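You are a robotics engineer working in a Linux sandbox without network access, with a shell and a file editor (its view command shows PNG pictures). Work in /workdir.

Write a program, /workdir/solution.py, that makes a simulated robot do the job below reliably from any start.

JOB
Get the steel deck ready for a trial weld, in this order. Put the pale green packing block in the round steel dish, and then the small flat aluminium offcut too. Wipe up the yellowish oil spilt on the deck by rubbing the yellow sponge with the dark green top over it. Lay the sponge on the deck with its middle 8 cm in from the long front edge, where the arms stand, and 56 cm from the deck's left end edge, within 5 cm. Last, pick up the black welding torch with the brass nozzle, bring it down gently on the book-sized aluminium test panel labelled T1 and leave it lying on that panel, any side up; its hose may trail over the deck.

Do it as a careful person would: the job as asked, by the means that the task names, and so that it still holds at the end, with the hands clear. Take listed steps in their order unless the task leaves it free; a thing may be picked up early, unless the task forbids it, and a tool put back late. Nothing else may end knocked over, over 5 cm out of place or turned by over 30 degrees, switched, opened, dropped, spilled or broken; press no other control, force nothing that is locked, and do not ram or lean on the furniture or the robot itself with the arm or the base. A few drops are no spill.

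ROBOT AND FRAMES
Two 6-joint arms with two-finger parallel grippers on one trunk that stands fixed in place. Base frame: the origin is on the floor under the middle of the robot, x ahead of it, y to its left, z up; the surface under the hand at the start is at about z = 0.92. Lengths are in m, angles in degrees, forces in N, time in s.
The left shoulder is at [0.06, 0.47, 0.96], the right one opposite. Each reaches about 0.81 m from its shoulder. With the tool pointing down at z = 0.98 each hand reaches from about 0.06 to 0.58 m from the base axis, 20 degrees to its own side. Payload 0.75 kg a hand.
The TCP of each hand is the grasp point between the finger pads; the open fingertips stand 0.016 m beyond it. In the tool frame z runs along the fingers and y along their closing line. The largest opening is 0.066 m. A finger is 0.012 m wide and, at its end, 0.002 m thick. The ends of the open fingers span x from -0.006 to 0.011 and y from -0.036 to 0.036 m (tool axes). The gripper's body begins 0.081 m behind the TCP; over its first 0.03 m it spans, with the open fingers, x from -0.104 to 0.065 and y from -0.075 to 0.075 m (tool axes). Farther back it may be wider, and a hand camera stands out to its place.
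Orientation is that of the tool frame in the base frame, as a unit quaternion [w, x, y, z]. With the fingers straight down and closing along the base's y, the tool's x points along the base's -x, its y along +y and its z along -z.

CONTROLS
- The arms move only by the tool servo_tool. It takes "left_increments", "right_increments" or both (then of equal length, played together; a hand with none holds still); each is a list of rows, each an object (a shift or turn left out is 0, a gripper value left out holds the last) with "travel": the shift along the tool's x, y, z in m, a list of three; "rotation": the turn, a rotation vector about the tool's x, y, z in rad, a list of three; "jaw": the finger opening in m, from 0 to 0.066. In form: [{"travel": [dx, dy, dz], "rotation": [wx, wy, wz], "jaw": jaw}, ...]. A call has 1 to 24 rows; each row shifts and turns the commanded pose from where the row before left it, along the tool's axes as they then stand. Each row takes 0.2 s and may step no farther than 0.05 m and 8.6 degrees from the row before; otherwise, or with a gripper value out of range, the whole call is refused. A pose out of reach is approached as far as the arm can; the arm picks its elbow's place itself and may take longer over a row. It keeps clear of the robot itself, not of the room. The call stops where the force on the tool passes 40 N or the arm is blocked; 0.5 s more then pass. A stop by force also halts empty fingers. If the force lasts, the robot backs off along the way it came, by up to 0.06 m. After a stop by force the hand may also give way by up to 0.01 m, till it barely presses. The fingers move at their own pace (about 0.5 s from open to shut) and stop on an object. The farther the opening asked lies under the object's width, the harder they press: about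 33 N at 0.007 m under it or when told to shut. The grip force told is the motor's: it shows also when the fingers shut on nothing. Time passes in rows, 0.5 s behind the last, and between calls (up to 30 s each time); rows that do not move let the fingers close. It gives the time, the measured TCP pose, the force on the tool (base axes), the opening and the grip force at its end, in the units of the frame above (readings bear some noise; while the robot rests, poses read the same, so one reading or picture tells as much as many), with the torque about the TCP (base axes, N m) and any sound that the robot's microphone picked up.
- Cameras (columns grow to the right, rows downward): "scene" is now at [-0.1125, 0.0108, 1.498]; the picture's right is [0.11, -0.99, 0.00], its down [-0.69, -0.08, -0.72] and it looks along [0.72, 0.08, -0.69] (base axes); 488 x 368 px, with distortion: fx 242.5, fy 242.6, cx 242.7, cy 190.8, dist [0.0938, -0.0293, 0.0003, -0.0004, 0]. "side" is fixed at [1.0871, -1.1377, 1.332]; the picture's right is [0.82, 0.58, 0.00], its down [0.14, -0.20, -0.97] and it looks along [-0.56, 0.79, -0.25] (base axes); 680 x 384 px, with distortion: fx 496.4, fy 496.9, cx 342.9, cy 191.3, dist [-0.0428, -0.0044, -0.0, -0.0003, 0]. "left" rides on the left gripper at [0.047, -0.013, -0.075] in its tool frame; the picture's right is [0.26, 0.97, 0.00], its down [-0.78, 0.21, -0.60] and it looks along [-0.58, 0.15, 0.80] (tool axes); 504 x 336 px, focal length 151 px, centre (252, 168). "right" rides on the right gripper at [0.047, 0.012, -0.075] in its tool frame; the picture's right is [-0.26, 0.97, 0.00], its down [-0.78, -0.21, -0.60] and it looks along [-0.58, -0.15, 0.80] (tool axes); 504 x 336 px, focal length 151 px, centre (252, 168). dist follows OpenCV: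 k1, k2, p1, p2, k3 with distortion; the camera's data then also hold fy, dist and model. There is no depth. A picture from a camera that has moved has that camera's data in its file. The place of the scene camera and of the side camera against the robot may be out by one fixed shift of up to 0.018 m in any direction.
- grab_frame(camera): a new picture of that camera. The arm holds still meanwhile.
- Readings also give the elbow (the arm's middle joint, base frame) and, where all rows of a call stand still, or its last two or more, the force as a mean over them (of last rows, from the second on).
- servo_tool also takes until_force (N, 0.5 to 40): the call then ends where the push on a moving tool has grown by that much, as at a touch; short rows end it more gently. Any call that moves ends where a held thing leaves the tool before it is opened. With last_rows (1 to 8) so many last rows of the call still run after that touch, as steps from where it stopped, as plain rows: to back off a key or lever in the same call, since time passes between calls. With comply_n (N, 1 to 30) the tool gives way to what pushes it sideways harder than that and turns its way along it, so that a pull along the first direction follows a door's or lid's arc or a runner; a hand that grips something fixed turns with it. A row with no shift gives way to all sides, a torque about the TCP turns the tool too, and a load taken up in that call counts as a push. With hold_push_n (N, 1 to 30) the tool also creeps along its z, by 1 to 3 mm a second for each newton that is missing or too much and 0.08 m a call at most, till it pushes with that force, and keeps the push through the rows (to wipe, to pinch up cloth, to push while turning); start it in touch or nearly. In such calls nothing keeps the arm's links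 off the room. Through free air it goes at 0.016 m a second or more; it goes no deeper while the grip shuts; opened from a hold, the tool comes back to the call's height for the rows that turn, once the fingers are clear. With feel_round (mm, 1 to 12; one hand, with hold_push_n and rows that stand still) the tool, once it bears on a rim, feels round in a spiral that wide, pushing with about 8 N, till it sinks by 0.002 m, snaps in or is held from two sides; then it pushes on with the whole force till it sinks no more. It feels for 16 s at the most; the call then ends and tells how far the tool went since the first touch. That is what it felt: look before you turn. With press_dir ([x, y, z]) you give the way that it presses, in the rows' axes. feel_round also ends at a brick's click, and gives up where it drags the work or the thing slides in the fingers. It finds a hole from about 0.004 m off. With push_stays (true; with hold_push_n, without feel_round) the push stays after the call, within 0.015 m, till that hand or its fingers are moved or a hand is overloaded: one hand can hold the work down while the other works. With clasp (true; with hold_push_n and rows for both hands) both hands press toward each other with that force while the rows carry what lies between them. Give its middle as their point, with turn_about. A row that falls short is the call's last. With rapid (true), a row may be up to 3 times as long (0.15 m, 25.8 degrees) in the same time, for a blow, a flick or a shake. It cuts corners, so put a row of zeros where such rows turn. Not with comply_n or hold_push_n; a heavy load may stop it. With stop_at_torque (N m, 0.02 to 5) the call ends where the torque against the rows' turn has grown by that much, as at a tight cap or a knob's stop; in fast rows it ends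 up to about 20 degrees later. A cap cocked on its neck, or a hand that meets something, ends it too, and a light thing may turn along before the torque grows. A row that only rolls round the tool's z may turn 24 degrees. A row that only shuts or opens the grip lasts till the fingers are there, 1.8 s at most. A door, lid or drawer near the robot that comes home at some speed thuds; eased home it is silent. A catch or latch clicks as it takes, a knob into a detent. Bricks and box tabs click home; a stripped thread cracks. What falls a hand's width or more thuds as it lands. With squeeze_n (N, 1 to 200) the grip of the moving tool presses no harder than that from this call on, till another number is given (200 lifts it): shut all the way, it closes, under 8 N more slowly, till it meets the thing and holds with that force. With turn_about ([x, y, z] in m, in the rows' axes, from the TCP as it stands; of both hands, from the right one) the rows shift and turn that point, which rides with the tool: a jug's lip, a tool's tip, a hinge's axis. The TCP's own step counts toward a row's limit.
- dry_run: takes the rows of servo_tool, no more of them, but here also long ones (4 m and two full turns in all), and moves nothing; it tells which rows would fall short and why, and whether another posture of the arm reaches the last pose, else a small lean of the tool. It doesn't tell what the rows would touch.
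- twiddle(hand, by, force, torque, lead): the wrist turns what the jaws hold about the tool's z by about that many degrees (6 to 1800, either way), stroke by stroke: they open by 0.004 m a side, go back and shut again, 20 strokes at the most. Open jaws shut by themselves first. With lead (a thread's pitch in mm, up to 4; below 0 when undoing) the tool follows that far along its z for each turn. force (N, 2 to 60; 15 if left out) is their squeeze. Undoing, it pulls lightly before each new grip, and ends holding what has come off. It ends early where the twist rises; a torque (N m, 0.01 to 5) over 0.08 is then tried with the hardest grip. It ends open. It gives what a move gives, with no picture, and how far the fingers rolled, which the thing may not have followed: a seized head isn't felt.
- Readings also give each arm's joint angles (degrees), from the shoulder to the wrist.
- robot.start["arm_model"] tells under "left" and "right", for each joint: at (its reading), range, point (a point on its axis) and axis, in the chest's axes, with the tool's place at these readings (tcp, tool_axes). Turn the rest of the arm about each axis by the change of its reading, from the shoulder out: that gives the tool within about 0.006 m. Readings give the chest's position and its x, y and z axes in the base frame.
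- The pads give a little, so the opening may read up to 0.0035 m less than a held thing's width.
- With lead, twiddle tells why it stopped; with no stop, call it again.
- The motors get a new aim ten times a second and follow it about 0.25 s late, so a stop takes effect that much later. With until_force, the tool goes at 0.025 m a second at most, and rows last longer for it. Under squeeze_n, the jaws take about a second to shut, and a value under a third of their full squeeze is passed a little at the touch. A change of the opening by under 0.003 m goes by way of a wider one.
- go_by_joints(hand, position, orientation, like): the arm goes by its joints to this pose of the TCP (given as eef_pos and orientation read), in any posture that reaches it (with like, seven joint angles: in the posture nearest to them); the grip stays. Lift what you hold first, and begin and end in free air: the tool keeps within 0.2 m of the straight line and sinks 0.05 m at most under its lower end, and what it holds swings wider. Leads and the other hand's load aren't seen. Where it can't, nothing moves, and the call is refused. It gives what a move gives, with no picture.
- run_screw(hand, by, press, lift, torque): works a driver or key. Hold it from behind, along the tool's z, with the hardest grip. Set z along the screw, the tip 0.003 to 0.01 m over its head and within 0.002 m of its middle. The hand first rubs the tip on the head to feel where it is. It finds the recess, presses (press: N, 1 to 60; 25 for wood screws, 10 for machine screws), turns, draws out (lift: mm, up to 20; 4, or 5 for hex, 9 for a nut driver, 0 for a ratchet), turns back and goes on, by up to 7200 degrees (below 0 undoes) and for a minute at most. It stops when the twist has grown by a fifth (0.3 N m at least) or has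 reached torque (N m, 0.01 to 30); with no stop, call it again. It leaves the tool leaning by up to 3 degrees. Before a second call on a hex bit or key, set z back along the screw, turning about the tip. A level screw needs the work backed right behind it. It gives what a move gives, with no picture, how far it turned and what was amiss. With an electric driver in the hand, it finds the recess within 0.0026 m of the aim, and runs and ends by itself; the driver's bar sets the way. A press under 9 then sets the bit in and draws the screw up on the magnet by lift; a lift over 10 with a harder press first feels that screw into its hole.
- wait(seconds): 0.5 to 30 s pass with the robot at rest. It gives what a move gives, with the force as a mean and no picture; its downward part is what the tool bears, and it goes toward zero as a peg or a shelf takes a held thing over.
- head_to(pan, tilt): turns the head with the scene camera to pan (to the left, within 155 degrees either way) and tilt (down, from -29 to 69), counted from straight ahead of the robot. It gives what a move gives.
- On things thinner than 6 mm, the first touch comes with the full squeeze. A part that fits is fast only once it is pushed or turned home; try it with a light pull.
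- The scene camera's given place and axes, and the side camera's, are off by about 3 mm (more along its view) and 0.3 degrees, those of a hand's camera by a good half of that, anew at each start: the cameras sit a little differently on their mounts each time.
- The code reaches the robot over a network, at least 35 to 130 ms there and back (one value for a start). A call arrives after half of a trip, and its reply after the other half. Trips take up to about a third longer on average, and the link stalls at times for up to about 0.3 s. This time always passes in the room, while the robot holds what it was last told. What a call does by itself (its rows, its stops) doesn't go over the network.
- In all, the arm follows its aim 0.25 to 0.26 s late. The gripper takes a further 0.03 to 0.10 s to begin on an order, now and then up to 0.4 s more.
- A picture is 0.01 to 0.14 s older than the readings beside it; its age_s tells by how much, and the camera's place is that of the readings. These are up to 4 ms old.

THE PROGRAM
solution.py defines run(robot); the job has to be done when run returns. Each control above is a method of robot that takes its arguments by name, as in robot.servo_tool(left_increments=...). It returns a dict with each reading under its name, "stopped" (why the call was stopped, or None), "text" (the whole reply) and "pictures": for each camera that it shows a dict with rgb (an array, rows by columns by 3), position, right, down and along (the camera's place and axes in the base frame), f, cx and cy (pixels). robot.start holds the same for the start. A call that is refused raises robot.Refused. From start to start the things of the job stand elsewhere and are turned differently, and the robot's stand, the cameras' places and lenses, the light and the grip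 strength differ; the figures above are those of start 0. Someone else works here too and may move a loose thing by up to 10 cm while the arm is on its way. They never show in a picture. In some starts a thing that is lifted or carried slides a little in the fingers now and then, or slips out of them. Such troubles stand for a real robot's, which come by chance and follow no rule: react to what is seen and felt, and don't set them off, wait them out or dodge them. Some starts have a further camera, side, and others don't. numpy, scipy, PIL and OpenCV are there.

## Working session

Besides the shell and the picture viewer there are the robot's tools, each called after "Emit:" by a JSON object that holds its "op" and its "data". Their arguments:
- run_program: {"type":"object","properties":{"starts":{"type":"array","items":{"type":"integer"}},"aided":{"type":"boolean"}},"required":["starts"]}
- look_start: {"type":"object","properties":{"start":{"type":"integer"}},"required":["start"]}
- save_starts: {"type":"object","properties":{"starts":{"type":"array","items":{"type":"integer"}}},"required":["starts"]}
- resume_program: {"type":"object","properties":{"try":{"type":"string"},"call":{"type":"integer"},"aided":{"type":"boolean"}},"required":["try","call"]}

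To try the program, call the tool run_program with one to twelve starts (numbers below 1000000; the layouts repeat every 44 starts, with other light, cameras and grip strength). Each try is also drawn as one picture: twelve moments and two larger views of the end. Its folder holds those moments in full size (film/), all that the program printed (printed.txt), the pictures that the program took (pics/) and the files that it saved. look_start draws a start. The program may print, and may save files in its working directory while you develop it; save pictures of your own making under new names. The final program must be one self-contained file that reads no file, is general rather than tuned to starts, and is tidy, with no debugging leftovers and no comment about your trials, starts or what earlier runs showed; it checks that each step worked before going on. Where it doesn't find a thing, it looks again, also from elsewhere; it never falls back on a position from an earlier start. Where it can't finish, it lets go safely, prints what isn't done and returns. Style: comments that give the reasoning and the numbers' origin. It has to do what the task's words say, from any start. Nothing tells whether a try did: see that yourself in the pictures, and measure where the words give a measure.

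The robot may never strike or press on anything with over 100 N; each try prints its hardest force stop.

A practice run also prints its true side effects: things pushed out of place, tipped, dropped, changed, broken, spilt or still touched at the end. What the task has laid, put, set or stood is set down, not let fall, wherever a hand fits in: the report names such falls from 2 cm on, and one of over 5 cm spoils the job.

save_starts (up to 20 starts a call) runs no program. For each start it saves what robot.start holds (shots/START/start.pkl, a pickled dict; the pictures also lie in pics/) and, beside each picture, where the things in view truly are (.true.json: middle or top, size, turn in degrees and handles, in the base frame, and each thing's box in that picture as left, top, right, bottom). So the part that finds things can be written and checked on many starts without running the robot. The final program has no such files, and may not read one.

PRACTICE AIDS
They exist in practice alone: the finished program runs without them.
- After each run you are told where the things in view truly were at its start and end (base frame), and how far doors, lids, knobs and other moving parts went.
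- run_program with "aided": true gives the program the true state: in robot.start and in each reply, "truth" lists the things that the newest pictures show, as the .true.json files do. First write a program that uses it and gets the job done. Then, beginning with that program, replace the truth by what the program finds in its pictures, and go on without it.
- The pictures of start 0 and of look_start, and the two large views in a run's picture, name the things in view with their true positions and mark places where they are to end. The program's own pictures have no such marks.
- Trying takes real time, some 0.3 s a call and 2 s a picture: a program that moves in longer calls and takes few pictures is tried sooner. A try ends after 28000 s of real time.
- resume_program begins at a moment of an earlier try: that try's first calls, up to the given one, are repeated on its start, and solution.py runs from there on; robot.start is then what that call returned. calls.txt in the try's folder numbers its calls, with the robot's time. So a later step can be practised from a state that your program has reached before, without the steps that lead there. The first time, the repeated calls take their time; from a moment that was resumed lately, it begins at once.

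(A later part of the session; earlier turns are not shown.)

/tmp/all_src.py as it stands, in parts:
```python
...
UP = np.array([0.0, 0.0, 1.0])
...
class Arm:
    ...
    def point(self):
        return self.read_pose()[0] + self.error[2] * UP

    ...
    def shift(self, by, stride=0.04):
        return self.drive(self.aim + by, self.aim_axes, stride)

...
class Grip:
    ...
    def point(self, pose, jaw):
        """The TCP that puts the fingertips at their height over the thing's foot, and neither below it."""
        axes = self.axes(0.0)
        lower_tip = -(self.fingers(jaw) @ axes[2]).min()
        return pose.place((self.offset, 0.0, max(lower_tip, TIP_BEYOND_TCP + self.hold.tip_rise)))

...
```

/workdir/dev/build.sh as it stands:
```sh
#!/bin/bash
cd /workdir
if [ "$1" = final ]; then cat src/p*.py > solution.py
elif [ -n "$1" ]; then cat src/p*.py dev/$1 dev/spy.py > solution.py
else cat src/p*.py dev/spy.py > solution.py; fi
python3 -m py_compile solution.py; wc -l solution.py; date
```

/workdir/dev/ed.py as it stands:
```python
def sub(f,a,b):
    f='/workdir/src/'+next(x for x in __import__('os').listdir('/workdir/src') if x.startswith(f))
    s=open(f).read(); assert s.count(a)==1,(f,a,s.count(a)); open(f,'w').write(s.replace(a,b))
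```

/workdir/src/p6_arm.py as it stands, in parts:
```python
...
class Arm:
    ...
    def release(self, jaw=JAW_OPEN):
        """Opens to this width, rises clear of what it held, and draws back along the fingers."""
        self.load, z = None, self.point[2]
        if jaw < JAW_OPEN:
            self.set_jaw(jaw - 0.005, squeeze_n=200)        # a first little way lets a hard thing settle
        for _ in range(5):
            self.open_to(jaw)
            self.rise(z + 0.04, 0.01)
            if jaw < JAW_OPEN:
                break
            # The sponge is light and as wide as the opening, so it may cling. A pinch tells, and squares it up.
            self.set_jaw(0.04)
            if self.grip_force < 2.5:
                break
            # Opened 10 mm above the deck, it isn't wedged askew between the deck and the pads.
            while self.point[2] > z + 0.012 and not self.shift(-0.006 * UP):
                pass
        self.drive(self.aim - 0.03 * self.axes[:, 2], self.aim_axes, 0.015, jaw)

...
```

```bash
cd /workdir && cat src/p9*; cat dev/spy.py; cat dev/o.sh
```

```text
# ---------------------------------------------------------------- the job

RELAY_COST = 5.0                # setting a thing down for the other hand, in units of Grip.strain
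MIDWAY = np.array([0.37, 0.0, DECK_Z])
SPONGE_GOAL = (0.08, -0.56, 0.0)    # from the deck's front left corner, as the job says


class Job(Cell):
    """Each step does one move from a new survey, and returns True once it sees that its work is done."""

    def __init__(self, robot):
        super().__init__(robot)
        self.mishap = None          # where a hand was when something last went wrong
        self.torch_tries = 0

    def insist(self, step, *args, rounds=10):
        for _ in range(rounds):
            try:
                if step(*args):
                    return True
            except Setback as setback:
                print("Trying again:", setback)
                self.mishap = next((arm.point for arm in self.arms.values() if not arm.parked), None)
                self.let_go()
        return False

    # ---- the block and the offcut

    def search_offcut(self):
        """The head camera barely shows the offcut, so a hand looks: where it should be, then round about."""
        panel = self.known["panel"]
        hints = [self.known.pop("offcut").point] if "offcut" in self.known else []
        hints += [point for point in (self.mishap, panel.point) if point is not None]
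        around = [hint + 0.11 * heading(yaw) for hint in hints for yaw in panel.yaw + np.arange(6) * np.pi / 3]
        for spot in hints + around:
            side = nearer_side(spot)
            # The picture is widest along the closing line, so that goes along the panel.
            axes = tool_axes(facing(side, Pose(spot, panel.yaw + np.pi / 2)).yaw)
            arm = self.use(side)
            arm.travel(drawn_in(side, at_height(spot, PANEL_Z + 0.12), axes), axes, JAW_OPEN)
            if self.sight(arm, "offcut", spot):
                return
        raise Setback("can't see the offcut")

    def dish_places(self, name):
        """(pose, drawback) pairs in the dish: the block to one side, the offcut in the room left beside it."""
        middle = at_height(self.known["dish"].point, DISH_FLOOR_Z)
        if name == "block":
            return [(Pose(middle + sign * 0.016 * heading(yaw + np.pi / 2), yaw, BLOCK_SIZE), 0.0)
                    for yaw in np.radians(np.arange(0, 360, 20)) for sign in (1, -1)]
        block = self.known["block"]
        along, across, _ = block.local(middle)
        # 45 mm between their middles leaves room for a finger. On top of the block is the last resort.
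        spots = [(at_height(block.place((along, np.copysign(apart, across), 0)), DISH_FLOOR_Z), drawback)
                 for apart, drawback in ((0.045, 0.0), (0.04, 1.0))]
        spots.append((at_height(block.point, DISH_FLOOR_Z + BLOCK_SIZE[2]), RELAY_COST + 2))
        return [(Pose(spot, block.yaw + flip, OFFCUT_SIZE), drawback) for spot, drawback in spots for flip in (0, np.pi)]

    def in_dish(self, name):
        return gap(self.known[name].point, self.known["dish"].point) < DISH_FLOOR_RADIUS

    def put_in_dish(self, name):
        self.survey("corner", "panel", "dish", *{name} - {"offcut"})
        if name == "offcut" and (name not in self.known or self.mishap is not None):
            self.search_offcut()
        self.mishap = None
        # One that has fallen in is taken again and set down, if the fingers fit round it.
        if self.in_dish(name) and (name in self.finished or not grips_for(name, self.known[name], self.things(name))):
            return True

        def to_dish(grip):
            return easiest(grip.squared(), self.dish_places(name), self.things(name))

        def onward(grip):
            return min(to_dish(grip)[0], RELAY_COST * (3 if grip.side == nearer else 1))

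        nearer = nearer_side(self.known["dish"].point)
        self.finished.discard(name)
        grip = self.take(name, onward).squared()
        arm = self.arms[grip.side]
        cost, pose = to_dish(grip)
        for _ in range(3):
            if cost > RELAY_COST + 3:
                break
            # The camera looks ahead of the fingers; from a little behind, it shows the whole dish.
            self.carry(grip, Pose(pose.place((-0.07 * np.sin(grip.pitch), 0, 0)), pose.yaw, pose.size))
            view = arm.look()
            if not (self.sight(arm, "dish", view=view) or self.glance("dish")):
                break
            if name == "offcut":
                self.sight(arm, "block", self.known["dish"].point, view)
            cost, better = to_dish(grip)
            if cost <= RELAY_COST + 3 and gap(better.point, pose.point) < 0.04:
                self.set_down(grip, better)
                self.finished.add(name)
                if name == "block":
                    return bool(self.sight(arm, name)) and self.in_dish(name)
                # Bright on bright steel, the offcut may not show. Then the spot where it touched down counts.
                view = arm.look()
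                self.sight(arm, "dish", view=view)
                self.sight(arm, name, view=view, reach=0.015)
                return self.in_dish(name)
            pose = better
        self.stage(grip, pose.size, lambda option: to_dish(option)[0])
        return False

    # ---- the sponge

    def nudge_sponge(self):
        """Pushes with shut fingers a sponge that can't stay as it lies.

        One on its side is tipped over, green up. One that is too far off to be
        taken crosswise is swung round till it points at the shoulder.
        """
        side = nearer_side(self.known["sponge"].point)
        arm, outward = self.use(side), bearing(self.known["sponge"].point - SHOULDER[side])
        axes = tool_axes(outward, np.radians(35))
        arm.travel(drawn_in(side, self.known["sponge"].point + 0.1 * UP - 0.06 * heading(outward), axes), axes, JAW_OPEN)
        sponge = self.sight_again(arm, "sponge")
        if sponge.size == SPONGE_ON_SIDE:
            # It topples once its upper edge has gone 30 mm.
            tips = [sponge.place((0.0, across, 0.052)) for across in (0.05, 0.02, -0.005, -0.025)]
        else:
            sponge = facing(side, sponge)
            askew = wrap(sponge.yaw - outward)
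            if abs(askew) < 0.4:
                raise Setback("the sponge is out of reach")
            # Pushed 30 mm from its middle, it pivots about as far on the other side. A tip
            # 10 mm above the deck pushes it too low to tip it over.
            pivot, flank = np.array([-0.03, 0.0, 0.0]), np.copysign(sponge.size[1] / 2, askew)
            tips = [sponge.place((0.03, flank + np.copysign(0.02, flank), 0.01))]
            for swung in np.linspace(0, np.clip(askew, -0.9, 0.9), 4):
                tips.append(Pose(sponge.place(pivot), sponge.yaw - swung).place((0.03, flank, 0.01) - pivot))
        points = np.array(tips) - TIP_BEYOND_TCP * axes[:, 2]
        arm.go(points[0] + 0.04 * UP, axes, 0.0, 0.02)
        arm.go(points[0], stride=0.01)
        arm.settle(points[0], 0.003)
        for step in np.diff(points, axis=0):
            if arm.shift(step, 0.006):
                break
        arm.shift(0.01 * UP + (points[-2] - points[-1]) / 2, 0.015)

    def wipe(self, grip, size):
        """Rubs the held sponge over the oil until the head camera sees none left."""
        arm = self.arms[grip.side]
        spill = self.oil + self.head_error
        middle, left_over = spill.mean(0), spill
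        for _ in range(4):
            _, poses = wipe_path(grip, size, left_over, self.things())
            if poses is None:
                break
            self.carry(grip, poses[0])
            start, axes = grip.point(poses[0], arm.jaw), grip.axes(poses[0].yaw)
            arm.go(start + 0.015 * UP, axes, stride=0.01)
            arm.lower(start[2])
            for pose in poses[1:]:
                arm.move(at_height(grip.point(pose, arm.jaw), arm.point[2]), axes, stride=0.012,
                         hold_push_n=3, press_dir=(-UP @ arm.aim_axes).tolist())
            # 0.18 m toward its own side, the hand is out of the head camera's way. It avoids having to go high.
            aside = [middle + (ahead, np.copysign(0.18, SHOULDER[grip.side][1]), 0) for ahead in (0, 0.03, 0.06, 0.09)]
            places = [(Pose(spot, poses[0].yaw, size), 100 * (self.ceiling(middle, spot) - DECK_Z)) for spot in aside]
            self.carry(grip, min(places, key=lambda place: place[1])[0])
            view = self.head_view()
            # A streak too thin for full colour still comes to a quarter of it.
            traces = [spots for spots in oil_spots(view, middle, (0.12, 0.12), 0.04)
                      if np.linalg.norm(spill - spots.mean(0), axis=1).min() < 0.02]
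            if not traces and view.look_up(spill)[1].mean() > 0.9:
                self.finished.add("oil")
                self.carry(grip, poses[0])
                return
            left_over = np.vstack(traces or [spill])

    def wipe_and_lay(self):
        self.survey("corner", "oil", "sponge")
        goal, size = self.corner.place(SPONGE_GOAL), self.known["sponge"].size
        # On its side it wipes just as well, but it is to end lying flat.
        if ("sponge" in self.finished and size == SPONGE_ON_SIDE
                or not grips_for("sponge", self.known["sponge"], self.things("sponge"))):
            self.nudge_sponge()
            return False
        # The job allows 50 mm; the rest is for the camera's error.
        if {"oil", "sponge"} <= self.finished and gap(self.known["sponge"].point, goal) < 0.03:
            return True

        def to_goal(grip):
            spots = [goal] + [goal + off * heading(yaw) for off in (0.012, 0.024) for yaw in np.arange(6) * np.pi / 3]
            places = [(Pose(spot, yaw, size), 100 * gap(spot, goal))
                      for spot in spots for yaw in np.radians(np.arange(0, 360, 20))]
            return easiest(grip, places, self.things("sponge"))

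        costs = {}

        def onward(grip):
            key = (grip.side, grip.pitch, grip.offset, "oil" in self.finished)
            if key not in costs:
                costs[key] = (to_goal(grip.squared()) if "oil" in self.finished else
                              wipe_path(grip.squared(), size, self.oil + self.head_error, self.things("sponge")))[0]
            # Taken near its end, or askew by its upper edge, it would work loose in the rubbing.
            return costs[key] + 200 * abs(grip.offset) + 60 * abs(grip.roll)

        def by_relay(grip):
            """It is set down about midway between the arms and taken anew."""
            yaw = bearing(MIDWAY - SHOULDER[grip.side])
            return 2 * RELAY_COST + min(grip.squared().strain(MIDWAY, yaw, [], size)[0], RELAY_COST)

        def early(spots):
            """The sponge belongs at its goal only after the wiping."""
            return 20.0 * ("oil" not in self.finished) * (np.linalg.norm(spots - goal, axis=1) < 0.065)

        self.finished.discard("sponge")
        grip = self.take("sponge", lambda grip: onward(grip) if onward(grip) < 2 * RELAY_COST else by_relay(grip))
        fit_to_wipe, grip, size = onward(grip) < 2 * RELAY_COST, grip.squared(), self.held_size
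        if "oil" not in self.finished and fit_to_wipe:
            self.wipe(grip, size)
        cost, pose = to_goal(grip)
        if "oil" in self.finished and cost < np.inf:
            self.carry(grip, pose)
            self.set_down(grip, pose)
            self.finished.add("sponge")
        else:
            self.stage(grip, size, onward, early)
        return False

    # ---- the torch

    def draw_torch_near(self):
        """The handle lies beyond reach, but the nozzle doesn't: lifts that a little and draws the torch in."""
        rings = self.known["torch"].place(RINGS_AT)
        arm = self.arms[self.take("nozzle", lambda grip: 0.0).side]
        inward = at_height(SHOULDER[arm.side] - rings, 0.0)
        # At 0.565 from the shoulder the handle takes a hand that is nearly upright.
        pull = inward * max(1 - 0.565 / np.linalg.norm(inward), 0.05)
        end = arm.point + pull
        arm.rise(PANEL_Z + 0.045, 0.008)       # the neck slopes down from there, and must clear the panel too
        arm.shift(at_height(end - arm.point, 0.0), 0.008)
        ground = heights([self.known["panel"]], arm.point + footprint((0.03, 0.03))).max()
        arm.lower(ground + TIP_BEYOND_TCP)
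        arm.release(0.05)

    def torch_margins(self, spots, yaw):
        """How far inside the panel the rings, the torch's middle and its nozzle's root are, with the handle at these spots."""
        return [self.known["panel"].inside(spots + Pose(np.zeros(3), yaw).place(local))
                for local in (RINGS_AT, TORCH_MIDDLE_AT, NOZZLE_ROOT_AT)]

    def torch_places(self, torch, spring_back):
        """(pose, drawback) pairs that keep the torch on the panel, also once the hose has taken back that share of the turn."""
        spots = self.known["panel"].place(lattice(np.arange(-0.12, 0.121, 0.005), np.arange(-0.07, 0.071, 0.005),
                                                  (PANEL_SIZE[2],)))
        places = []
        for swing in np.radians(np.arange(-70, 71, 5)):
            drawback = abs(swing)
            for share in (1, 1 - spring_back):
                rings, middle, nozzle = self.torch_margins(spots, torch.yaw + share * swing)
                # The handle must bear. The light nozzle should too, but may stand out over the edge.
                drawback = (drawback + (np.maximum(0.015 - rings, 0) / 0.01) ** 2 + (np.maximum(0.06 - middle, 0) / 0.025) ** 2
                            + np.clip(0.02 - nozzle, 0, 0.05) / 0.025)
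            places.append((Pose(spots[drawback.argmin()], torch.yaw + swing, HANDLE_SIZE), drawback.min()))
        return places

    def lift_torch(self, arm, yaw):
        """Raises the held torch till its nozzle, which would plough the light panel along, hangs well above that.

        The torch is heavier ahead of the rings and may turn in the fingers as it
        leaves the deck. Returns that droop, and how high the handle has to stay.
        """
        clearance = 0.035
        for _ in range(4):
            arm.rise(PANEL_Z + HANDLE_RADIUS + clearance, 0.01)
            droop = find_droop(self.head_view(), Pose(arm.point, yaw))
            # It turns by 30 degrees at the most, which is allowed for where the nozzle doesn't show.
            needed = 0.02 + (RINGS_AT - NOZZLE_AT)[0] * np.sin(0.5 if droop is None else min(droop, 0.5))
            if needed < clearance + 0.005:
                break
            clearance = needed + 0.005
        return droop or 0.0, clearance

    def lay_torch(self):
        self.survey("panel", "torch", "nozzle")
        torch = self.known["torch"]
        rings, middle, nozzle = self.torch_margins(torch.point, torch.yaw)
        if "torch" in self.finished and rings > -0.01 and middle > 0.025 and (nozzle > -0.01 or self.torch_tries > 1):
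            return True
        ways = grips_for("torch", torch, self.things("torch", "nozzle"))
        if not ways or ways[0][0] > 6.5:
            self.draw_torch_near()
            return False
        self.finished.discard("torch")
        grip = self.take("torch", lambda grip: 0.0)
        arm = self.arms[grip.side]
        del self.known["nozzle"]
        held = Pose(arm.point, bearing(np.cross(arm.axes[:, 1], UP)))
        droop, clearance = self.lift_torch(arm, held.yaw)
        # The hand pitches till the nozzle hangs 4 degrees, and so lands with the handle or just
        # before it. The round handle may be rolled a little on the way.
        pitch = grip.pitch - np.clip(droop - np.radians(4), -0.25, 0.25)
        places = self.torch_places(held, 0.8 if self.torch_tries else 0.4)
        options = [Grip("torch", grip.side, pitch, grip.roll + roll, grip.offset) for roll in np.radians((-15, 0, 15))]
        (cost, pose), grip = min(((easiest(option, places, self.things()), option) for option in options),
                                 key=lambda way: way[0][0] + 4 * abs(way[1].roll - grip.roll))
        if cost == np.inf:
            raise Setback("the panel is out of reach")
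        # Turned too far and back again, the torch drags the hose round, which then has less to spring back.
        beyond = np.clip(wrap(pose.yaw - held.yaw), -0.6, 0.6)
        self.carry(grip, Pose(pose.place((0, 0.1 * beyond, 0)), pose.yaw + beyond, pose.size), clearance)
        self.carry(grip, pose, clearance)
        self.set_down(grip, pose)
        self.finished.add("torch")
        self.torch_tries += 1
        return False


def run(robot):
    job = Job(robot)
    steps = [("put the block in the dish", job.put_in_dish, "block"),
             ("put the offcut in the dish", job.put_in_dish, "offcut"),
             ("wipe up the oil and lay the sponge down", job.wipe_and_lay),
             ("lay the torch on the panel", job.lay_torch)]
    try:
        while steps and job.insist(*steps[0][1:]):
            steps.pop(0)
    except robot.Refused as refusal:
        print("A call was refused:", refusal)
    job.let_go()
    for words, *_ in steps:
        print("Not done:", words)
    if not steps:
        print("All done.")


# ======================= development only
import pickle as _pickle, time as _time
_out=open('out.txt','w')
def note(*a):
    print(*[np.round(x,4) if isinstance(x,(np.ndarray,float,np.floating)) else x for x in a],file=_out,flush=True)
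np.set_printoptions(suppress=True,linewidth=200)
_arms={}
_init=Arm.__init__
def _ini(self,robot,side): _init(self,robot,side); _arms[side]=self
Arm.__init__=_ini
class Spy:
    def __init__(s,robot):
        s._r=robot;s.start=robot.start;s.Refused=robot.Refused;s.log=[];s.truth={};s.last=robot.start;s.n=0;s.tag='';s.upd(robot.start)
    def upd(s,r):
        for t in r.get('truth') or []: s.truth[t['name']]=t
    def __getattr__(s,k):
        f=getattr(s._r,k)
        def g(**kw):
            r=f(**kw);s.upd(r);s.n+=1
            if k=='grab_frame':
                c=kw['camera'];s.log.append(dict(tag=s.tag,n=s.n,cam=c,pic=r['pictures'][c],r={a:b for a,b in s.last.items() if a!='pictures'},truth=dict(s.truth),seen=r.get('truth')))
                note(f'  #{s.n} PIC {len(s.log)-1} {c} {s.tag}')
            elif 'clock' in r:
                s.last=r
                for h in SIDES:
                    if h+'_increments' in kw or kw.get('hand')==h:
                        o={a:b for a,b in kw.items() if 'increments' not in a and a not in('press_dir','like','orientation','hand')}
                        q=r[h+'_orientation'];z=Rotation.from_quat([q[1],q[2],q[3],q[0]]).as_matrix()[:,2]
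                        A=_arms.get(h)
                        d=f"d{np.round((np.array(r[h+'_eef_pos'])-A.aim)*1000).astype(int).tolist()} t{np.degrees(np.cross(A.aim_axes[:,2],z))[:2].round(1).tolist()}" if A else ''
                        note(f"  #{s.n} {r['clock']} {h[0]}{len(kw.get(h+'_increments',[]))} {o or ''} {r[h+'_eef_pos']} {d} F{np.round(r[h+'_contact_force']).astype(int).tolist()} e{r[h+'_joint angles'][3]:.0f} w={r[h+'_gripper_width']} g={r[h+'_grasp_force']}",(r['stopped'] or '')[:200],*[f'{a}={b}' for a,b in r.items() if 'sound' in a or 'heard' in a or 'microph' in a])
            return r
        return g
    def save(s):
        for e in s.log:
            e['pic']=dict(e['pic'])
        _pickle.dump(s.log,open('log.pkl','wb'))
def _f(x):
    if isinstance(x,Pose): return f"P({x.point[0]:.3f},{x.point[1]:.3f},{x.point[2]:.3f},{np.degrees(wrap(x.yaw)):.0f}{'' if x.size is None else ' w%.0f'%(x.size[1]*1000)})"
    if isinstance(x,Grip): return f"G({x.name} {x.side} p{np.degrees(x.pitch):.0f} r{np.degrees(x.roll):.0f} o{x.offset*1000:.0f})"
    if isinstance(x,Arm): return x.side
    if isinstance(x,View) or callable(x): return '.'
    if isinstance(x,(tuple,list)): return '('+','.join(_f(y) for y in x)+')'
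    if isinstance(x,(np.ndarray,float,np.floating)): return str(np.round(x,3))
    return str(x)
def _trace(cls,n):
    f=getattr(cls,n)
    def g(self,*a,**k):
        note('>',n,*[_f(x) for x in a]); old=self.robot.tag; self.robot.tag=n[:6]+':'+next((getattr(x,'name',x) for x in a if isinstance(x,(str,Grip))),'')
        try: r=f(self,*a,**k)
        except Setback as e:
            note('<!',n,e); raise
        finally: self.robot.tag=old
        if r is not None: note('<',n,_f(r))
        if n=='survey': note('   known',*[k+_f(v) for k,v in self.known.items()],'corner',_f(self.corner),'bias',_f(self.head_error),'oil',None if self.oil is None else (len(self.oil),_f(self.oil.mean(0))))
        if n=='survey' and self.robot.truth: note('   truth',*[f"{k}{v.get('centre',v.get('top'))}{v.get('yaw','')}" for k,v in self.robot.truth.items()])
        return r
    setattr(cls,n,g)
for _n in('survey','glance','sight','take','close_in','carry','set_down','stage','let_go'): _trace(Cell,_n)
for _n in('search_offcut','put_in_dish','nudge_sponge','lift_torch','wipe','wipe_and_lay','draw_torch_near','lay_torch'): _trace(Job,_n)
def _score(n):
    f=globals()[n]
    def g(view,*a):
        r=f(view,*a)
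        if view.tcp is not None or r[0]<ENOUGH[n[5:]]+.06: note('     ',n,'%.2f'%r[0],_f(r[1]),*([np.degrees(r[2][:2]).round(1),round(r[2][2]*1000,1)] if len(r)>2 and r[2] is not None and view.tcp is not None else []))
        return r
    globals()[n]=g
for _n in('find_panel','find_dish','find_block','find_offcut','find_sponge','find_torch'): _score(_n)
_oil=oil_spots
def oil_spots(v,m,h,l):
    r=_oil(v,m,h,l); note('      oil',[(len(p),p.mean(0)[:2].round(3).tolist()) for p in r]); return r
_run=run
def run(robot):
    s=Spy(robot)
    try: _run(s)
    finally: s.save(); note('calls',s.n,'pics',len(s.log),'cpu',_time.process_time())
#!/bin/bash
# o.sh RUN FROM_PATTERN NLINES
grep -v "^   truth\|^      oil" /workdir/runs/$1/out.txt | sed 's/squeeze_n/sq/; s/hold_push_n/push/' | awk -v p="$2" -v n="$3" -v k="${4:-1}" '$0~p{c++} c>=k&&m<n{print; m++}' | cut -c1-${5:-170}
```

```bash
cd /workdir && PYTHONPATH=/workdir/dev python3 - <<'E'
from ed import sub
sub('p6','''            while self.point[2] > z + 0.012 and not self.shift(-0.006 * UP):
                pass
''','''            for _ in range(12):
                if self.point[2] < z + 0.012 or self.shift(-0.006 * UP):
                    break
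''')
E
dev/build.sh
```

```text
1677 solution.py
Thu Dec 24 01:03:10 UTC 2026
```

Emit:
{"op": "run_program", "data": {"starts": [88,90,91,96,98,104,105,111,115,118,130,131], "aided": true}}

```text
start 88: the program ran to its end; ended at 413 s after 322 calls; force stops 0; side effects: none; picture: runs/017_start88/film.png
truly, at the start (base frame, m): packing block middle [0.378, -0.175, 0.95], turned -104.0 degrees; steel parts dish middle [0.343, 0.229, 0.941], turned 168.0 degrees; aluminium offcut middle [0.351, -0.282, 0.945], turned -104.0 degrees; sponge middle [0.558, 0.105, 0.936]; steel deck top [0.57, -0.15, 0.92], turned -90.0 degrees; welding torch middle [0.641, -0.292, 0.938], turned -90.0 degrees; aluminium test panel middle [0.383, -0.238, 0.931], turned -104.0 degrees; gas nozzle middle [0.54, -0.202, 0.93], turned -90.0 degrees; torch trigger middle [0.662, -0.303, 0.939], slid to -0.0 (shut 0.0, open 0.005); pliers middle [0.342, 0.449, 0.928], turned -90.0 degrees
truly, at the end (base frame, m): packing block middle [0.35, 0.238, 0.942], turned -38.0 degrees; steel parts dish middle [0.343, 0.229, 0.941], turned 168.0 degrees; aluminium offcut middle [0.322, 0.197, 0.937], turned -39.0 degrees; sponge middle [0.301, 0.037, 0.936]; steel deck top [0.57, -0.15, 0.92], turned -90.0 degrees; welding torch middle [0.379, -0.265, 0.955], turned -132.0 degrees; aluminium test panel middle [0.381, -0.243, 0.931], turned -104.0 degrees; pliers middle [0.342, 0.449, 0.928], turned -90.0 degrees; torch trigger middle [0.388, -0.287, 0.957], slid to -0.0 (shut 0.0, open 0.005); torch hose middle [0.462, -0.609, 0.94]; gas nozzle middle [0.366, -0.13, 0.954], turned -132.0 degrees
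truly, parts that move: torch trigger slides from 0 (shut) to 5 (open) mm: -0 at the start, -0 to -0 on the way, -0 at the end; spray bottle trigger turns from 0 (shut) to 20 (open) degrees: -0 at the start, -0 to -0 on the way, -0 at the end
All done.

start 90: the program ran to its end; ended at 446 s after 367 calls; force stops 0; side effects: none; picture: runs/017_start90/film.png
truly, at the start (base frame, m): packing block middle [0.47, -0.479, 0.95], turned 91.0 degrees; steel parts dish middle [0.355, 0.084, 0.941], turned -162.0 degrees; aluminium offcut middle [0.468, -0.369, 0.945], turned 91.0 degrees; sponge middle [0.59, -0.011, 0.936]; steel deck top [0.62, -0.3, 0.92], turned -90.0 degrees; welding torch middle [0.691, -0.442, 0.938], turned -90.0 degrees; aluminium test panel middle [0.449, -0.419, 0.931], turned 91.0 degrees; pliers middle [0.392, 0.299, 0.928], turned -90.0 degrees; gas nozzle middle [0.59, -0.352, 0.93], turned -90.0 degrees
truly, at the end (base frame, m): packing block middle [0.364, 0.08, 0.942], turned -113.0 degrees; steel parts dish middle [0.354, 0.087, 0.941], turned -157.0 degrees; aluminium offcut middle [0.321, 0.096, 0.937], turned 65.0 degrees; sponge middle [0.343, -0.097, 0.936]; steel deck top [0.62, -0.3, 0.92], turned -90.0 degrees; welding torch middle [0.445, -0.444, 0.951], turned -92.0 degrees; aluminium test panel middle [0.458, -0.415, 0.931], turned 89.0 degrees; gas nozzle middle [0.35, -0.347, 0.946], turned -93.0 degrees; torch trigger middle [0.466, -0.456, 0.954], slid to -0.0 (shut 0.0, open 0.005); pliers middle [0.392, 0.299, 0.928], turned -90.0 degrees
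truly, parts that move: torch trigger slides from 0 (shut) to 5 (open) mm: -0 at the start, -0 to -0 on the way, -0 at the end; spray bottle trigger turns from 0 (shut) to 20 (open) degrees: -0 at the start, -0 to -0 on the way, -0 at the end
Trying again: the right hand lost its grip
All done.

start 91: the program ran to its end; ended at 676 s after 548 calls; force stops 0; side effects: none; picture: runs/017_start91/film.png
truly, at the start (base frame, m): packing block middle [0.325, -0.389, 0.95], turned 20.0 degrees; steel parts dish middle [0.385, 0.108, 0.941], turned -166.0 degrees; aluminium offcut middle [0.429, -0.352, 0.945], turned 20.0 degrees; sponge middle [0.636, -0.002, 0.936]; steel deck top [0.62, -0.3, 0.92], turned -90.0 degrees; welding torch middle [0.691, -0.442, 0.938], turned -90.0 degrees; aluminium test panel middle [0.375, -0.35, 0.931], turned 20.0 degrees; pliers middle [0.392, 0.299, 0.928], turned -90.0 degrees; gas nozzle middle [0.591, -0.351, 0.93], turned -90.0 degrees
truly, at the end (base frame, m): packing block middle [0.39, 0.125, 0.942], turned 137.0 degrees; steel parts dish middle [0.385, 0.108, 0.941], turned -166.0 degrees; aluminium offcut middle [0.36, 0.096, 0.937], turned 135.0 degrees; sponge middle [0.354, -0.086, 0.936]; steel deck top [0.62, -0.3, 0.92], turned -90.0 degrees; welding torch middle [0.361, -0.383, 0.952], turned -53.0 degrees; aluminium test panel middle [0.375, -0.353, 0.931], turned 19.0 degrees; torch trigger middle [0.385, -0.38, 0.954], slid to -0.0 (shut 0.0, open 0.005); gas nozzle middle [0.226, -0.368, 0.95], turned -56.0 degrees; pliers middle [0.392, 0.299, 0.928], turned -90.0 degrees; torch hose middle [0.722, -0.656, 0.94]
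truly, parts that move: torch trigger slides from 0 (shut) to 5 (open) mm: -0 at the start, -0 to -0 on the way, -0 at the end; spray bottle trigger turns from 0 (shut) to 20 (open) degrees: -0 at the start, -0 to -0 on the way, -0 at the end
Trying again: the block has moved
Trying again: the panel is out of reach
Trying again: the fingers didn't get down round the torch
Trying again: the fingers didn't get down round the torch
Trying again: the fingers didn't get down round the torch
Trying again: the fingers didn't get down round the torch
Trying again: the fingers didn't get down round the torch
Trying again: the fingers didn't get down round the torch
Not done: lay the torch on the panel

start 96: the program ran to its end; ended at 456 s after 358 calls; force stops 0; side effects: none; picture: runs/017_start96/film.png
truly, at the start (base frame, m): packing block middle [0.314, -0.224, 0.95], turned 97.0 degrees; steel parts dish middle [0.297, 0.3, 0.941], turned -84.0 degrees; aluminium offcut middle [0.301, -0.115, 0.945], turned 97.0 degrees; sponge middle [0.532, 0.336, 0.936]; steel deck top [0.57, -0.05, 0.92], turned -90.0 degrees; welding torch middle [0.641, -0.192, 0.938], turned -90.0 degrees; aluminium test panel middle [0.287, -0.167, 0.931], turned 97.0 degrees; gas nozzle middle [0.541, -0.101, 0.93], turned -90.0 degrees; torch trigger middle [0.663, -0.202, 0.939], slid to -0.0 (shut 0.0, open 0.005)
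truly, at the end (base frame, m): packing block middle [0.288, 0.286, 0.942], turned -37.0 degrees; steel parts dish middle [0.297, 0.3, 0.941], turned -84.0 degrees; aluminium offcut middle [0.312, 0.318, 0.937], turned -37.0 degrees; sponge middle [0.306, 0.093, 0.936]; steel deck top [0.57, -0.05, 0.92], turned -90.0 degrees; welding torch middle [0.276, -0.189, 0.952], turned -93.0 degrees; aluminium test panel middle [0.287, -0.167, 0.931], turned 97.0 degrees; pliers middle [0.342, 0.549, 0.928], turned -90.0 degrees; torch trigger middle [0.296, -0.202, 0.954], slid to -0.0 (shut 0.0, open 0.005); torch hose middle [0.529, -0.491, 0.939]; gas nozzle middle [0.183, -0.09, 0.949], turned -95.0 degrees; brass earth block middle [0.506, -0.79, 0.958], turned -90.0 degrees; scouring pad middle [0.66, 0.44, 0.925], turned -78.0 degrees
truly, parts that move: torch trigger slides from 0 (shut) to 5 (open) mm: -0 at the start, -0 to -0 on the way, -0 at the end; spray bottle trigger turns from 0 (shut) to 20 (open) degrees: -0 at the start, -0 to -0 on the way, -0 at the end
All done.

start 98: the program ran to its end; ended at 687 s after 558 calls; force stops 0; side effects: dish was pushed out of place; picture: runs/017_start98/film.png
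truly, at the start (base frame, m): packing block middle [0.369, -0.35, 0.95], turned -120.0 degrees; steel parts dish middle [0.309, 0.139, 0.941], turned 78.0 degrees; aluminium offcut middle [0.314, -0.445, 0.945], turned -120.0 degrees; sponge middle [0.517, 0.07, 0.936]; steel deck top [0.57, -0.25, 0.92], turned -90.0 degrees; welding torch middle [0.641, -0.392, 0.938], turned -90.0 degrees; aluminium test panel middle [0.356, -0.412, 0.931], turned -120.0 degrees; pliers middle [0.342, 0.349, 0.928], turned -90.0 degrees; gas nozzle middle [0.54, -0.302, 0.93], turned -90.0 degrees; torch trigger middle [0.662, -0.403, 0.939], slid to -0.0 (shut 0.0, open 0.005); scouring pad middle [0.66, 0.24, 0.925], turned -78.0 degrees
truly, at the end (base frame, m): packing block middle [0.275, 0.167, 0.942], turned -71.0 degrees; steel parts dish middle [0.269, 0.183, 0.941], turned 65.0 degrees; aluminium offcut middle [0.305, 0.194, 0.937], turned -71.0 degrees; sponge middle [0.308, -0.051, 0.936]; steel deck top [0.57, -0.25, 0.92], turned -90.0 degrees; welding torch middle [0.341, -0.432, 0.955], turned -145.0 degrees; aluminium test panel middle [0.347, -0.409, 0.931], turned -122.0 degrees; torch trigger middle [0.345, -0.456, 0.957], slid to -0.0 (shut 0.0, open 0.005); pliers middle [0.342, 0.349, 0.928], turned -90.0 degrees; gas nozzle middle [0.36, -0.298, 0.954], turned -145.0 degrees; torch hose middle [0.411, -0.741, 0.938]
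truly, parts that move: torch trigger slides from 0 (shut) to 5 (open) mm: -0 at the start, -0 to -0 on the way, -0 at the end; spray bottle trigger turns from 0 (shut) to 20 (open) degrees: -0 at the start, -0 to -0 on the way, -0 at the end
Trying again: the block has moved
Trying again: the right hand lost its grip
All done.

start 104: the program ran to its end; ended at 895 s after 735 calls; force stops 0; side effects: none; picture: runs/017_start104/film.png
truly, at the start (base frame, m): packing block middle [0.428, -0.189, 0.95], turned 77.0 degrees; steel parts dish middle [0.431, 0.262, 0.941], turned -106.0 degrees; aluminium offcut middle [0.453, -0.082, 0.945], turned 77.0 degrees; sponge middle [0.636, 0.214, 0.936]; steel deck top [0.62, -0.1, 0.92], turned -90.0 degrees; welding torch middle [0.691, -0.242, 0.938], turned -90.0 degrees; aluminium test panel middle [0.422, -0.126, 0.931], turned 77.0 degrees; brass earth block middle [0.556, -0.84, 0.958], turned -90.0 degrees; rubber pad middle [0.55, -0.84, 0.923], turned -88.0 degrees; pliers middle [0.392, 0.499, 0.928], turned -90.0 degrees
truly, at the end (base frame, m): packing block middle [0.434, 0.289, 0.942], turned 158.0 degrees; steel parts dish middle [0.429, 0.265, 0.941], turned -106.0 degrees; aluminium offcut middle [0.425, 0.247, 0.937], turned 159.0 degrees; sponge middle [0.337, -0.074, 0.936]; steel deck top [0.62, -0.1, 0.92], turned -90.0 degrees; welding torch middle [0.448, -0.166, 0.955], turned -129.0 degrees; aluminium test panel middle [0.45, -0.132, 0.931], turned 84.0 degrees; pliers middle [0.392, 0.499, 0.928], turned -90.0 degrees; torch hose middle [0.535, -0.535, 0.94]; torch trigger middle [0.458, -0.188, 0.957], slid to -0.0 (shut 0.0, open 0.005)
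truly, parts that move: torch trigger slides from 0 (shut) to 5 (open) mm: -0 at the start, -0 to -0 on the way, -0 at the end; spray bottle trigger turns from 0 (shut) to 20 (open) degrees: -0 at the start, -0 to -0 on the way, -0 at the end
Trying again: no free place to set the block down
Trying again: no free place to set the block down
Trying again: no free place to set the block down
Trying again: no free place to set the block down
Trying again: no free place to set the block down
All done.

start 105: the program ran to its end; ended at 546 s after 459 calls; force stops 0; side effects: none; picture: runs/017_start105/film.png
truly, at the start (base frame, m): packing block middle [0.403, -0.366, 0.95], turned 87.0 degrees; steel parts dish middle [0.313, 0.092, 0.941], turned 170.0 degrees; aluminium offcut middle [0.408, -0.256, 0.945], turned 87.0 degrees; sponge middle [0.526, 0.141, 0.936]; steel deck top [0.57, -0.3, 0.92], turned -90.0 degrees; welding torch middle [0.641, -0.442, 0.938], turned -90.0 degrees; aluminium test panel middle [0.386, -0.305, 0.931], turned 87.0 degrees; pliers middle [0.342, 0.299, 0.928], turned -90.0 degrees; gas nozzle middle [0.541, -0.351, 0.93], turned -90.0 degrees; torch trigger middle [0.663, -0.452, 0.939], slid to -0.0 (shut 0.0, open 0.005); scouring pad middle [0.66, 0.19, 0.925], turned -78.0 degrees
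truly, at the end (base frame, m): packing block middle [0.331, 0.085, 0.942], turned 57.0 degrees; steel parts dish middle [0.313, 0.09, 0.941], turned 169.0 degrees; aluminium offcut middle [0.293, 0.11, 0.937], turned 58.0 degrees; sponge middle [0.3, -0.112, 0.936]; steel deck top [0.57, -0.3, 0.92], turned -90.0 degrees; welding torch middle [0.374, -0.369, 0.955], turned -115.0 degrees; aluminium test panel middle [0.376, -0.311, 0.931], turned 87.0 degrees; torch trigger middle [0.389, -0.387, 0.956], slid to -0.0 (shut 0.0, open 0.005); gas nozzle middle [0.323, -0.243, 0.954], turned -115.0 degrees; pliers middle [0.342, 0.299, 0.928], turned -90.0 degrees; torch hose middle [0.52, -0.729, 0.94]; nozzle reamer middle [0.814, -0.334, 0.929], turned -86.0 degrees
truly, parts that move: torch trigger slides from 0 (shut) to 5 (open) mm: -0 at the start, -0 to -0 on the way, -0 at the end; spray bottle trigger turns from 0 (shut) to 20 (open) degrees: -0 at the start, -0 to -0 on the way, -0 at the end
Trying again: the fingers didn't get down round the torch
Trying again: the fingers didn't get down round the torch
Trying again: the fingers didn't get down round the torch
Trying again: the fingers didn't get down round the torch
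Trying again: the fingers didn't get down round the torch
Trying again: the fingers didn't get down round the torch
Trying again: the fingers didn't get down round the torch
Trying again: the fingers didn't get down round the torch
Not done: lay the torch on the panel

start 111: the program ran to its end; ended at 466 s after 379 calls; force stops 0; side effects: none; picture: runs/017_start111/film.png
truly, at the start (base frame, m): packing block middle [0.307, -0.363, 0.95], turned -57.0 degrees; steel parts dish middle [0.291, 0.164, 0.941], turned 179.0 degrees; aluminium offcut middle [0.366, -0.455, 0.945], turned -57.0 degrees; sponge middle [0.511, 0.116, 0.936]; steel deck top [0.57, -0.25, 0.92], turned -90.0 degrees; welding torch middle [0.641, -0.392, 0.938], turned -90.0 degrees; aluminium test panel middle [0.356, -0.402, 0.931], turned -57.0 degrees; pliers middle [0.342, 0.349, 0.928], turned -90.0 degrees; gas nozzle middle [0.54, -0.302, 0.93], turned -90.0 degrees; scouring pad middle [0.66, 0.24, 0.925], turned -78.0 degrees
truly, at the end (base frame, m): packing block middle [0.272, 0.149, 0.942], turned 119.0 degrees; steel parts dish middle [0.289, 0.163, 0.941], turned 179.0 degrees; aluminium offcut middle [0.309, 0.172, 0.937], turned 119.0 degrees; sponge middle [0.299, -0.054, 0.936]; steel deck top [0.57, -0.25, 0.92], turned -90.0 degrees; welding torch middle [0.321, -0.44, 0.951], turned -76.0 degrees; aluminium test panel middle [0.352, -0.405, 0.931], turned -56.0 degrees; torch trigger middle [0.344, -0.445, 0.954], slid to -0.0 (shut 0.0, open 0.005); gas nozzle middle [0.203, -0.374, 0.946], turned -76.0 degrees; pliers middle [0.342, 0.349, 0.928], turned -90.0 degrees
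truly, parts that move: torch trigger slides from 0 (shut) to 5 (open) mm: -0 at the start, -0 to -0 on the way, -0 at the end; spray bottle trigger turns from 0 (shut) to 20 (open) degrees: -0 at the start, -0 to -0 on the way, -0 at the end
All done.

start 115: the program ran to its end; ended at 313 s after 263 calls; force stops 0; side effects: none; picture: runs/017_start115/film.png
truly, at the start (base frame, m): packing block middle [0.296, -0.298, 0.95], turned -76.0 degrees; steel parts dish middle [0.293, 0.068, 0.941], turned -164.0 degrees; aluminium offcut middle [0.323, -0.404, 0.945], turned -76.0 degrees; sponge middle [0.545, -0.017, 0.936]; steel deck top [0.57, -0.3, 0.92], turned -90.0 degrees; welding torch middle [0.641, -0.442, 0.938], turned -90.0 degrees; aluminium test panel middle [0.33, -0.351, 0.931], turned -76.0 degrees; pliers middle [0.342, 0.299, 0.928], turned -90.0 degrees; gas nozzle middle [0.54, -0.352, 0.93], turned -90.0 degrees; torch trigger middle [0.662, -0.453, 0.939], slid to -0.0 (shut 0.0, open 0.005); orange air valve lever middle [0.665, 0.797, 1.111], turned to 0.0 degrees (shut 0.0, open 90.0); scouring pad middle [0.66, 0.19, 0.925], turned -78.0 degrees
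truly, at the end (base frame, m): packing block middle [0.307, 0.065, 0.942], turned -127.0 degrees; steel parts dish middle [0.288, 0.071, 0.941], turned -171.0 degrees; aluminium offcut middle [0.275, 0.093, 0.937], turned -127.0 degrees; sponge middle [0.32, -0.113, 0.936]; steel deck top [0.57, -0.3, 0.92], turned -90.0 degrees; welding torch middle [0.332, -0.398, 0.951], turned -73.0 degrees; aluminium test panel middle [0.337, -0.348, 0.931], turned -75.0 degrees; torch trigger middle [0.356, -0.402, 0.954], slid to -0.0 (shut 0.0, open 0.005); gas nozzle middle [0.211, -0.337, 0.947], turned -72.0 degrees; pliers middle [0.342, 0.299, 0.928], turned -90.0 degrees
truly, parts that move: torch trigger slides from 0 (shut) to 5 (open) mm: -0 at the start, -0 to -0 on the way, -0 at the end; orange air valve lever turns from 0 (shut) to 90 (open) degrees: 0 at the start, 0 to 0 on the way, 0 at the end; spray bottle trigger turns from 0 (shut) to 20 (open) degrees: -0 at the start, -0 to -0 on the way, -0 at the end
All done.

start 118: the program ran to its end; ended at 170 s after 125 calls; force stops 0; side effects: sponge was laid on the spill, not wiped over it; picture: runs/017_start118/film.png
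truly, at the start (base frame, m): packing block middle [0.414, -0.48, 0.95], turned 93.0 degrees; steel parts dish middle [0.343, 0.053, 0.941], turned 97.0 degrees; aluminium offcut middle [0.408, -0.37, 0.945], turned 93.0 degrees; sponge middle [0.505, 0.099, 0.936]; steel deck top [0.57, -0.3, 0.92], turned -90.0 degrees; welding torch middle [0.641, -0.442, 0.938], turned -90.0 degrees; aluminium test panel middle [0.391, -0.421, 0.931], turned 93.0 degrees; pliers middle [0.342, 0.299, 0.928], turned -90.0 degrees; gas nozzle middle [0.54, -0.352, 0.93], turned -90.0 degrees
truly, at the end (base frame, m): packing block middle [0.414, -0.48, 0.95], turned 93.0 degrees; steel parts dish middle [0.343, 0.053, 0.941], turned 97.0 degrees; aluminium offcut middle [0.408, -0.37, 0.945], turned 93.0 degrees; sponge middle [0.505, 0.099, 0.936]; steel deck top [0.57, -0.3, 0.92], turned -90.0 degrees; welding torch middle [0.641, -0.442, 0.938], turned -90.0 degrees; aluminium test panel middle [0.391, -0.421, 0.931], turned 93.0 degrees; gas nozzle middle [0.54, -0.352, 0.93], turned -90.0 degrees; pliers middle [0.342, 0.299, 0.928], turned -90.0 degrees; torch trigger middle [0.662, -0.453, 0.939], slid to -0.0 (shut 0.0, open 0.005)
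truly, parts that move: torch trigger slides from 0 (shut) to 5 (open) mm: -0 at the start, -0 to -0 on the way, -0 at the end
Trying again: the block isn't where it was
Trying again: the block isn't where it was
Trying again: the block isn't where it was
Trying again: the block isn't where it was
Trying again: the block isn't where it was
Trying again: the block isn't where it was
Trying again: the block isn't where it was
Trying again: the block isn't where it was
Trying again: the block isn't where it was
Trying again: the block isn't where it was
Not done: put the block in the dish
Not done: put the offcut in the dish
Not done: wipe up the oil and lay the sponge down
Not done: lay the torch on the panel

start 130: the program ran to its end; ended at 469 s after 385 calls; force stops 0; side effects: test panel was pushed out of place; picture: runs/017_start130/film.png
truly, at the start (base frame, m): packing block middle [0.295, -0.214, 0.95], turned -72.0 degrees; steel parts dish middle [0.357, 0.258, 0.941], turned -90.0 degrees; aluminium offcut middle [0.329, -0.319, 0.945], turned -72.0 degrees; sponge middle [0.609, 0.179, 0.936]; steel deck top [0.57, -0.15, 0.92], turned -90.0 degrees; welding torch middle [0.641, -0.292, 0.938], turned -90.0 degrees; aluminium test panel middle [0.333, -0.265, 0.931], turned -72.0 degrees; gas nozzle middle [0.54, -0.202, 0.93], turned -90.0 degrees; pliers middle [0.342, 0.449, 0.928], turned -90.0 degrees; torch trigger middle [0.662, -0.303, 0.939], slid to -0.0 (shut 0.0, open 0.005)
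truly, at the end (base frame, m): packing block middle [0.347, 0.244, 0.942], turned -46.0 degrees; steel parts dish middle [0.357, 0.258, 0.941], turned -90.0 degrees; aluminium offcut middle [0.383, 0.278, 0.937], turned -45.0 degrees; sponge middle [0.309, 0.042, 0.936]; steel deck top [0.57, -0.15, 0.92], turned -90.0 degrees; welding torch middle [0.228, -0.364, 0.952], turned -67.0 degrees; aluminium test panel middle [0.236, -0.303, 0.931], turned -39.0 degrees; torch trigger middle [0.252, -0.366, 0.954], slid to -0.0 (shut 0.0, open 0.005); pliers middle [0.342, 0.449, 0.928], turned -90.0 degrees; gas nozzle middle [0.102, -0.316, 0.948], turned -68.0 degrees; torch hose middle [0.627, -0.573, 0.938]
truly, parts that move: torch trigger slides from 0 (shut) to 5 (open) mm: -0 at the start, -0 to -0 on the way, -0 at the end; spray bottle trigger turns from 0 (shut) to 20 (open) degrees: -0 at the start, -0 to -0 on the way, -0 at the end
All done.

start 131: the program ran to its end; ended at 433 s after 352 calls; force stops 0; side effects: none; picture: runs/017_start131/film.png
truly, at the start (base frame, m): packing block middle [0.274, -0.219, 0.95], turned 1.0 degrees; steel parts dish middle [0.301, 0.119, 0.941], turned -95.0 degrees; aluminium offcut middle [0.384, -0.217, 0.945], turned 1.0 degrees; sponge middle [0.448, 0.173, 0.936]; steel deck top [0.57, -0.25, 0.92], turned -90.0 degrees; welding torch middle [0.641, -0.392, 0.938], turned -90.0 degrees; aluminium test panel middle [0.334, -0.198, 0.931], turned 1.0 degrees; gas nozzle middle [0.541, -0.301, 0.93], turned -90.0 degrees; pliers middle [0.342, 0.349, 0.928], turned -90.0 degrees; torch trigger middle [0.663, -0.402, 0.939], slid to -0.0 (shut 0.0, open 0.005)
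truly, at the end (base frame, m): packing block middle [0.315, 0.11, 0.942], turned 59.0 degrees; steel parts dish middle [0.301, 0.118, 0.941], turned -96.0 degrees; aluminium offcut middle [0.27, 0.141, 0.937], turned 59.0 degrees; sponge middle [0.309, -0.054, 0.936]; steel deck top [0.57, -0.25, 0.92], turned -90.0 degrees; welding torch middle [0.299, -0.239, 0.952], turned -79.0 degrees; aluminium test panel middle [0.336, -0.201, 0.931], turned -1.0 degrees; pliers middle [0.342, 0.349, 0.928], turned -90.0 degrees; torch trigger middle [0.322, -0.245, 0.954], slid to -0.0 (shut 0.0, open 0.005); gas nozzle middle [0.185, -0.165, 0.949], turned -80.0 degrees; torch hose middle [0.64, -0.613, 0.94]
truly, parts that move: torch trigger slides from 0 (shut) to 5 (open) mm: -0 at the start, -0 to -0 on the way, -0 at the end; spray bottle trigger turns from 0 (shut) to 20 (open) degrees: -0 at the start, -0 to -0 on the way, -0 at the end
Trying again: the left hand lost its grip
Trying again: a finger has caught the sponge's edge
All done.
```

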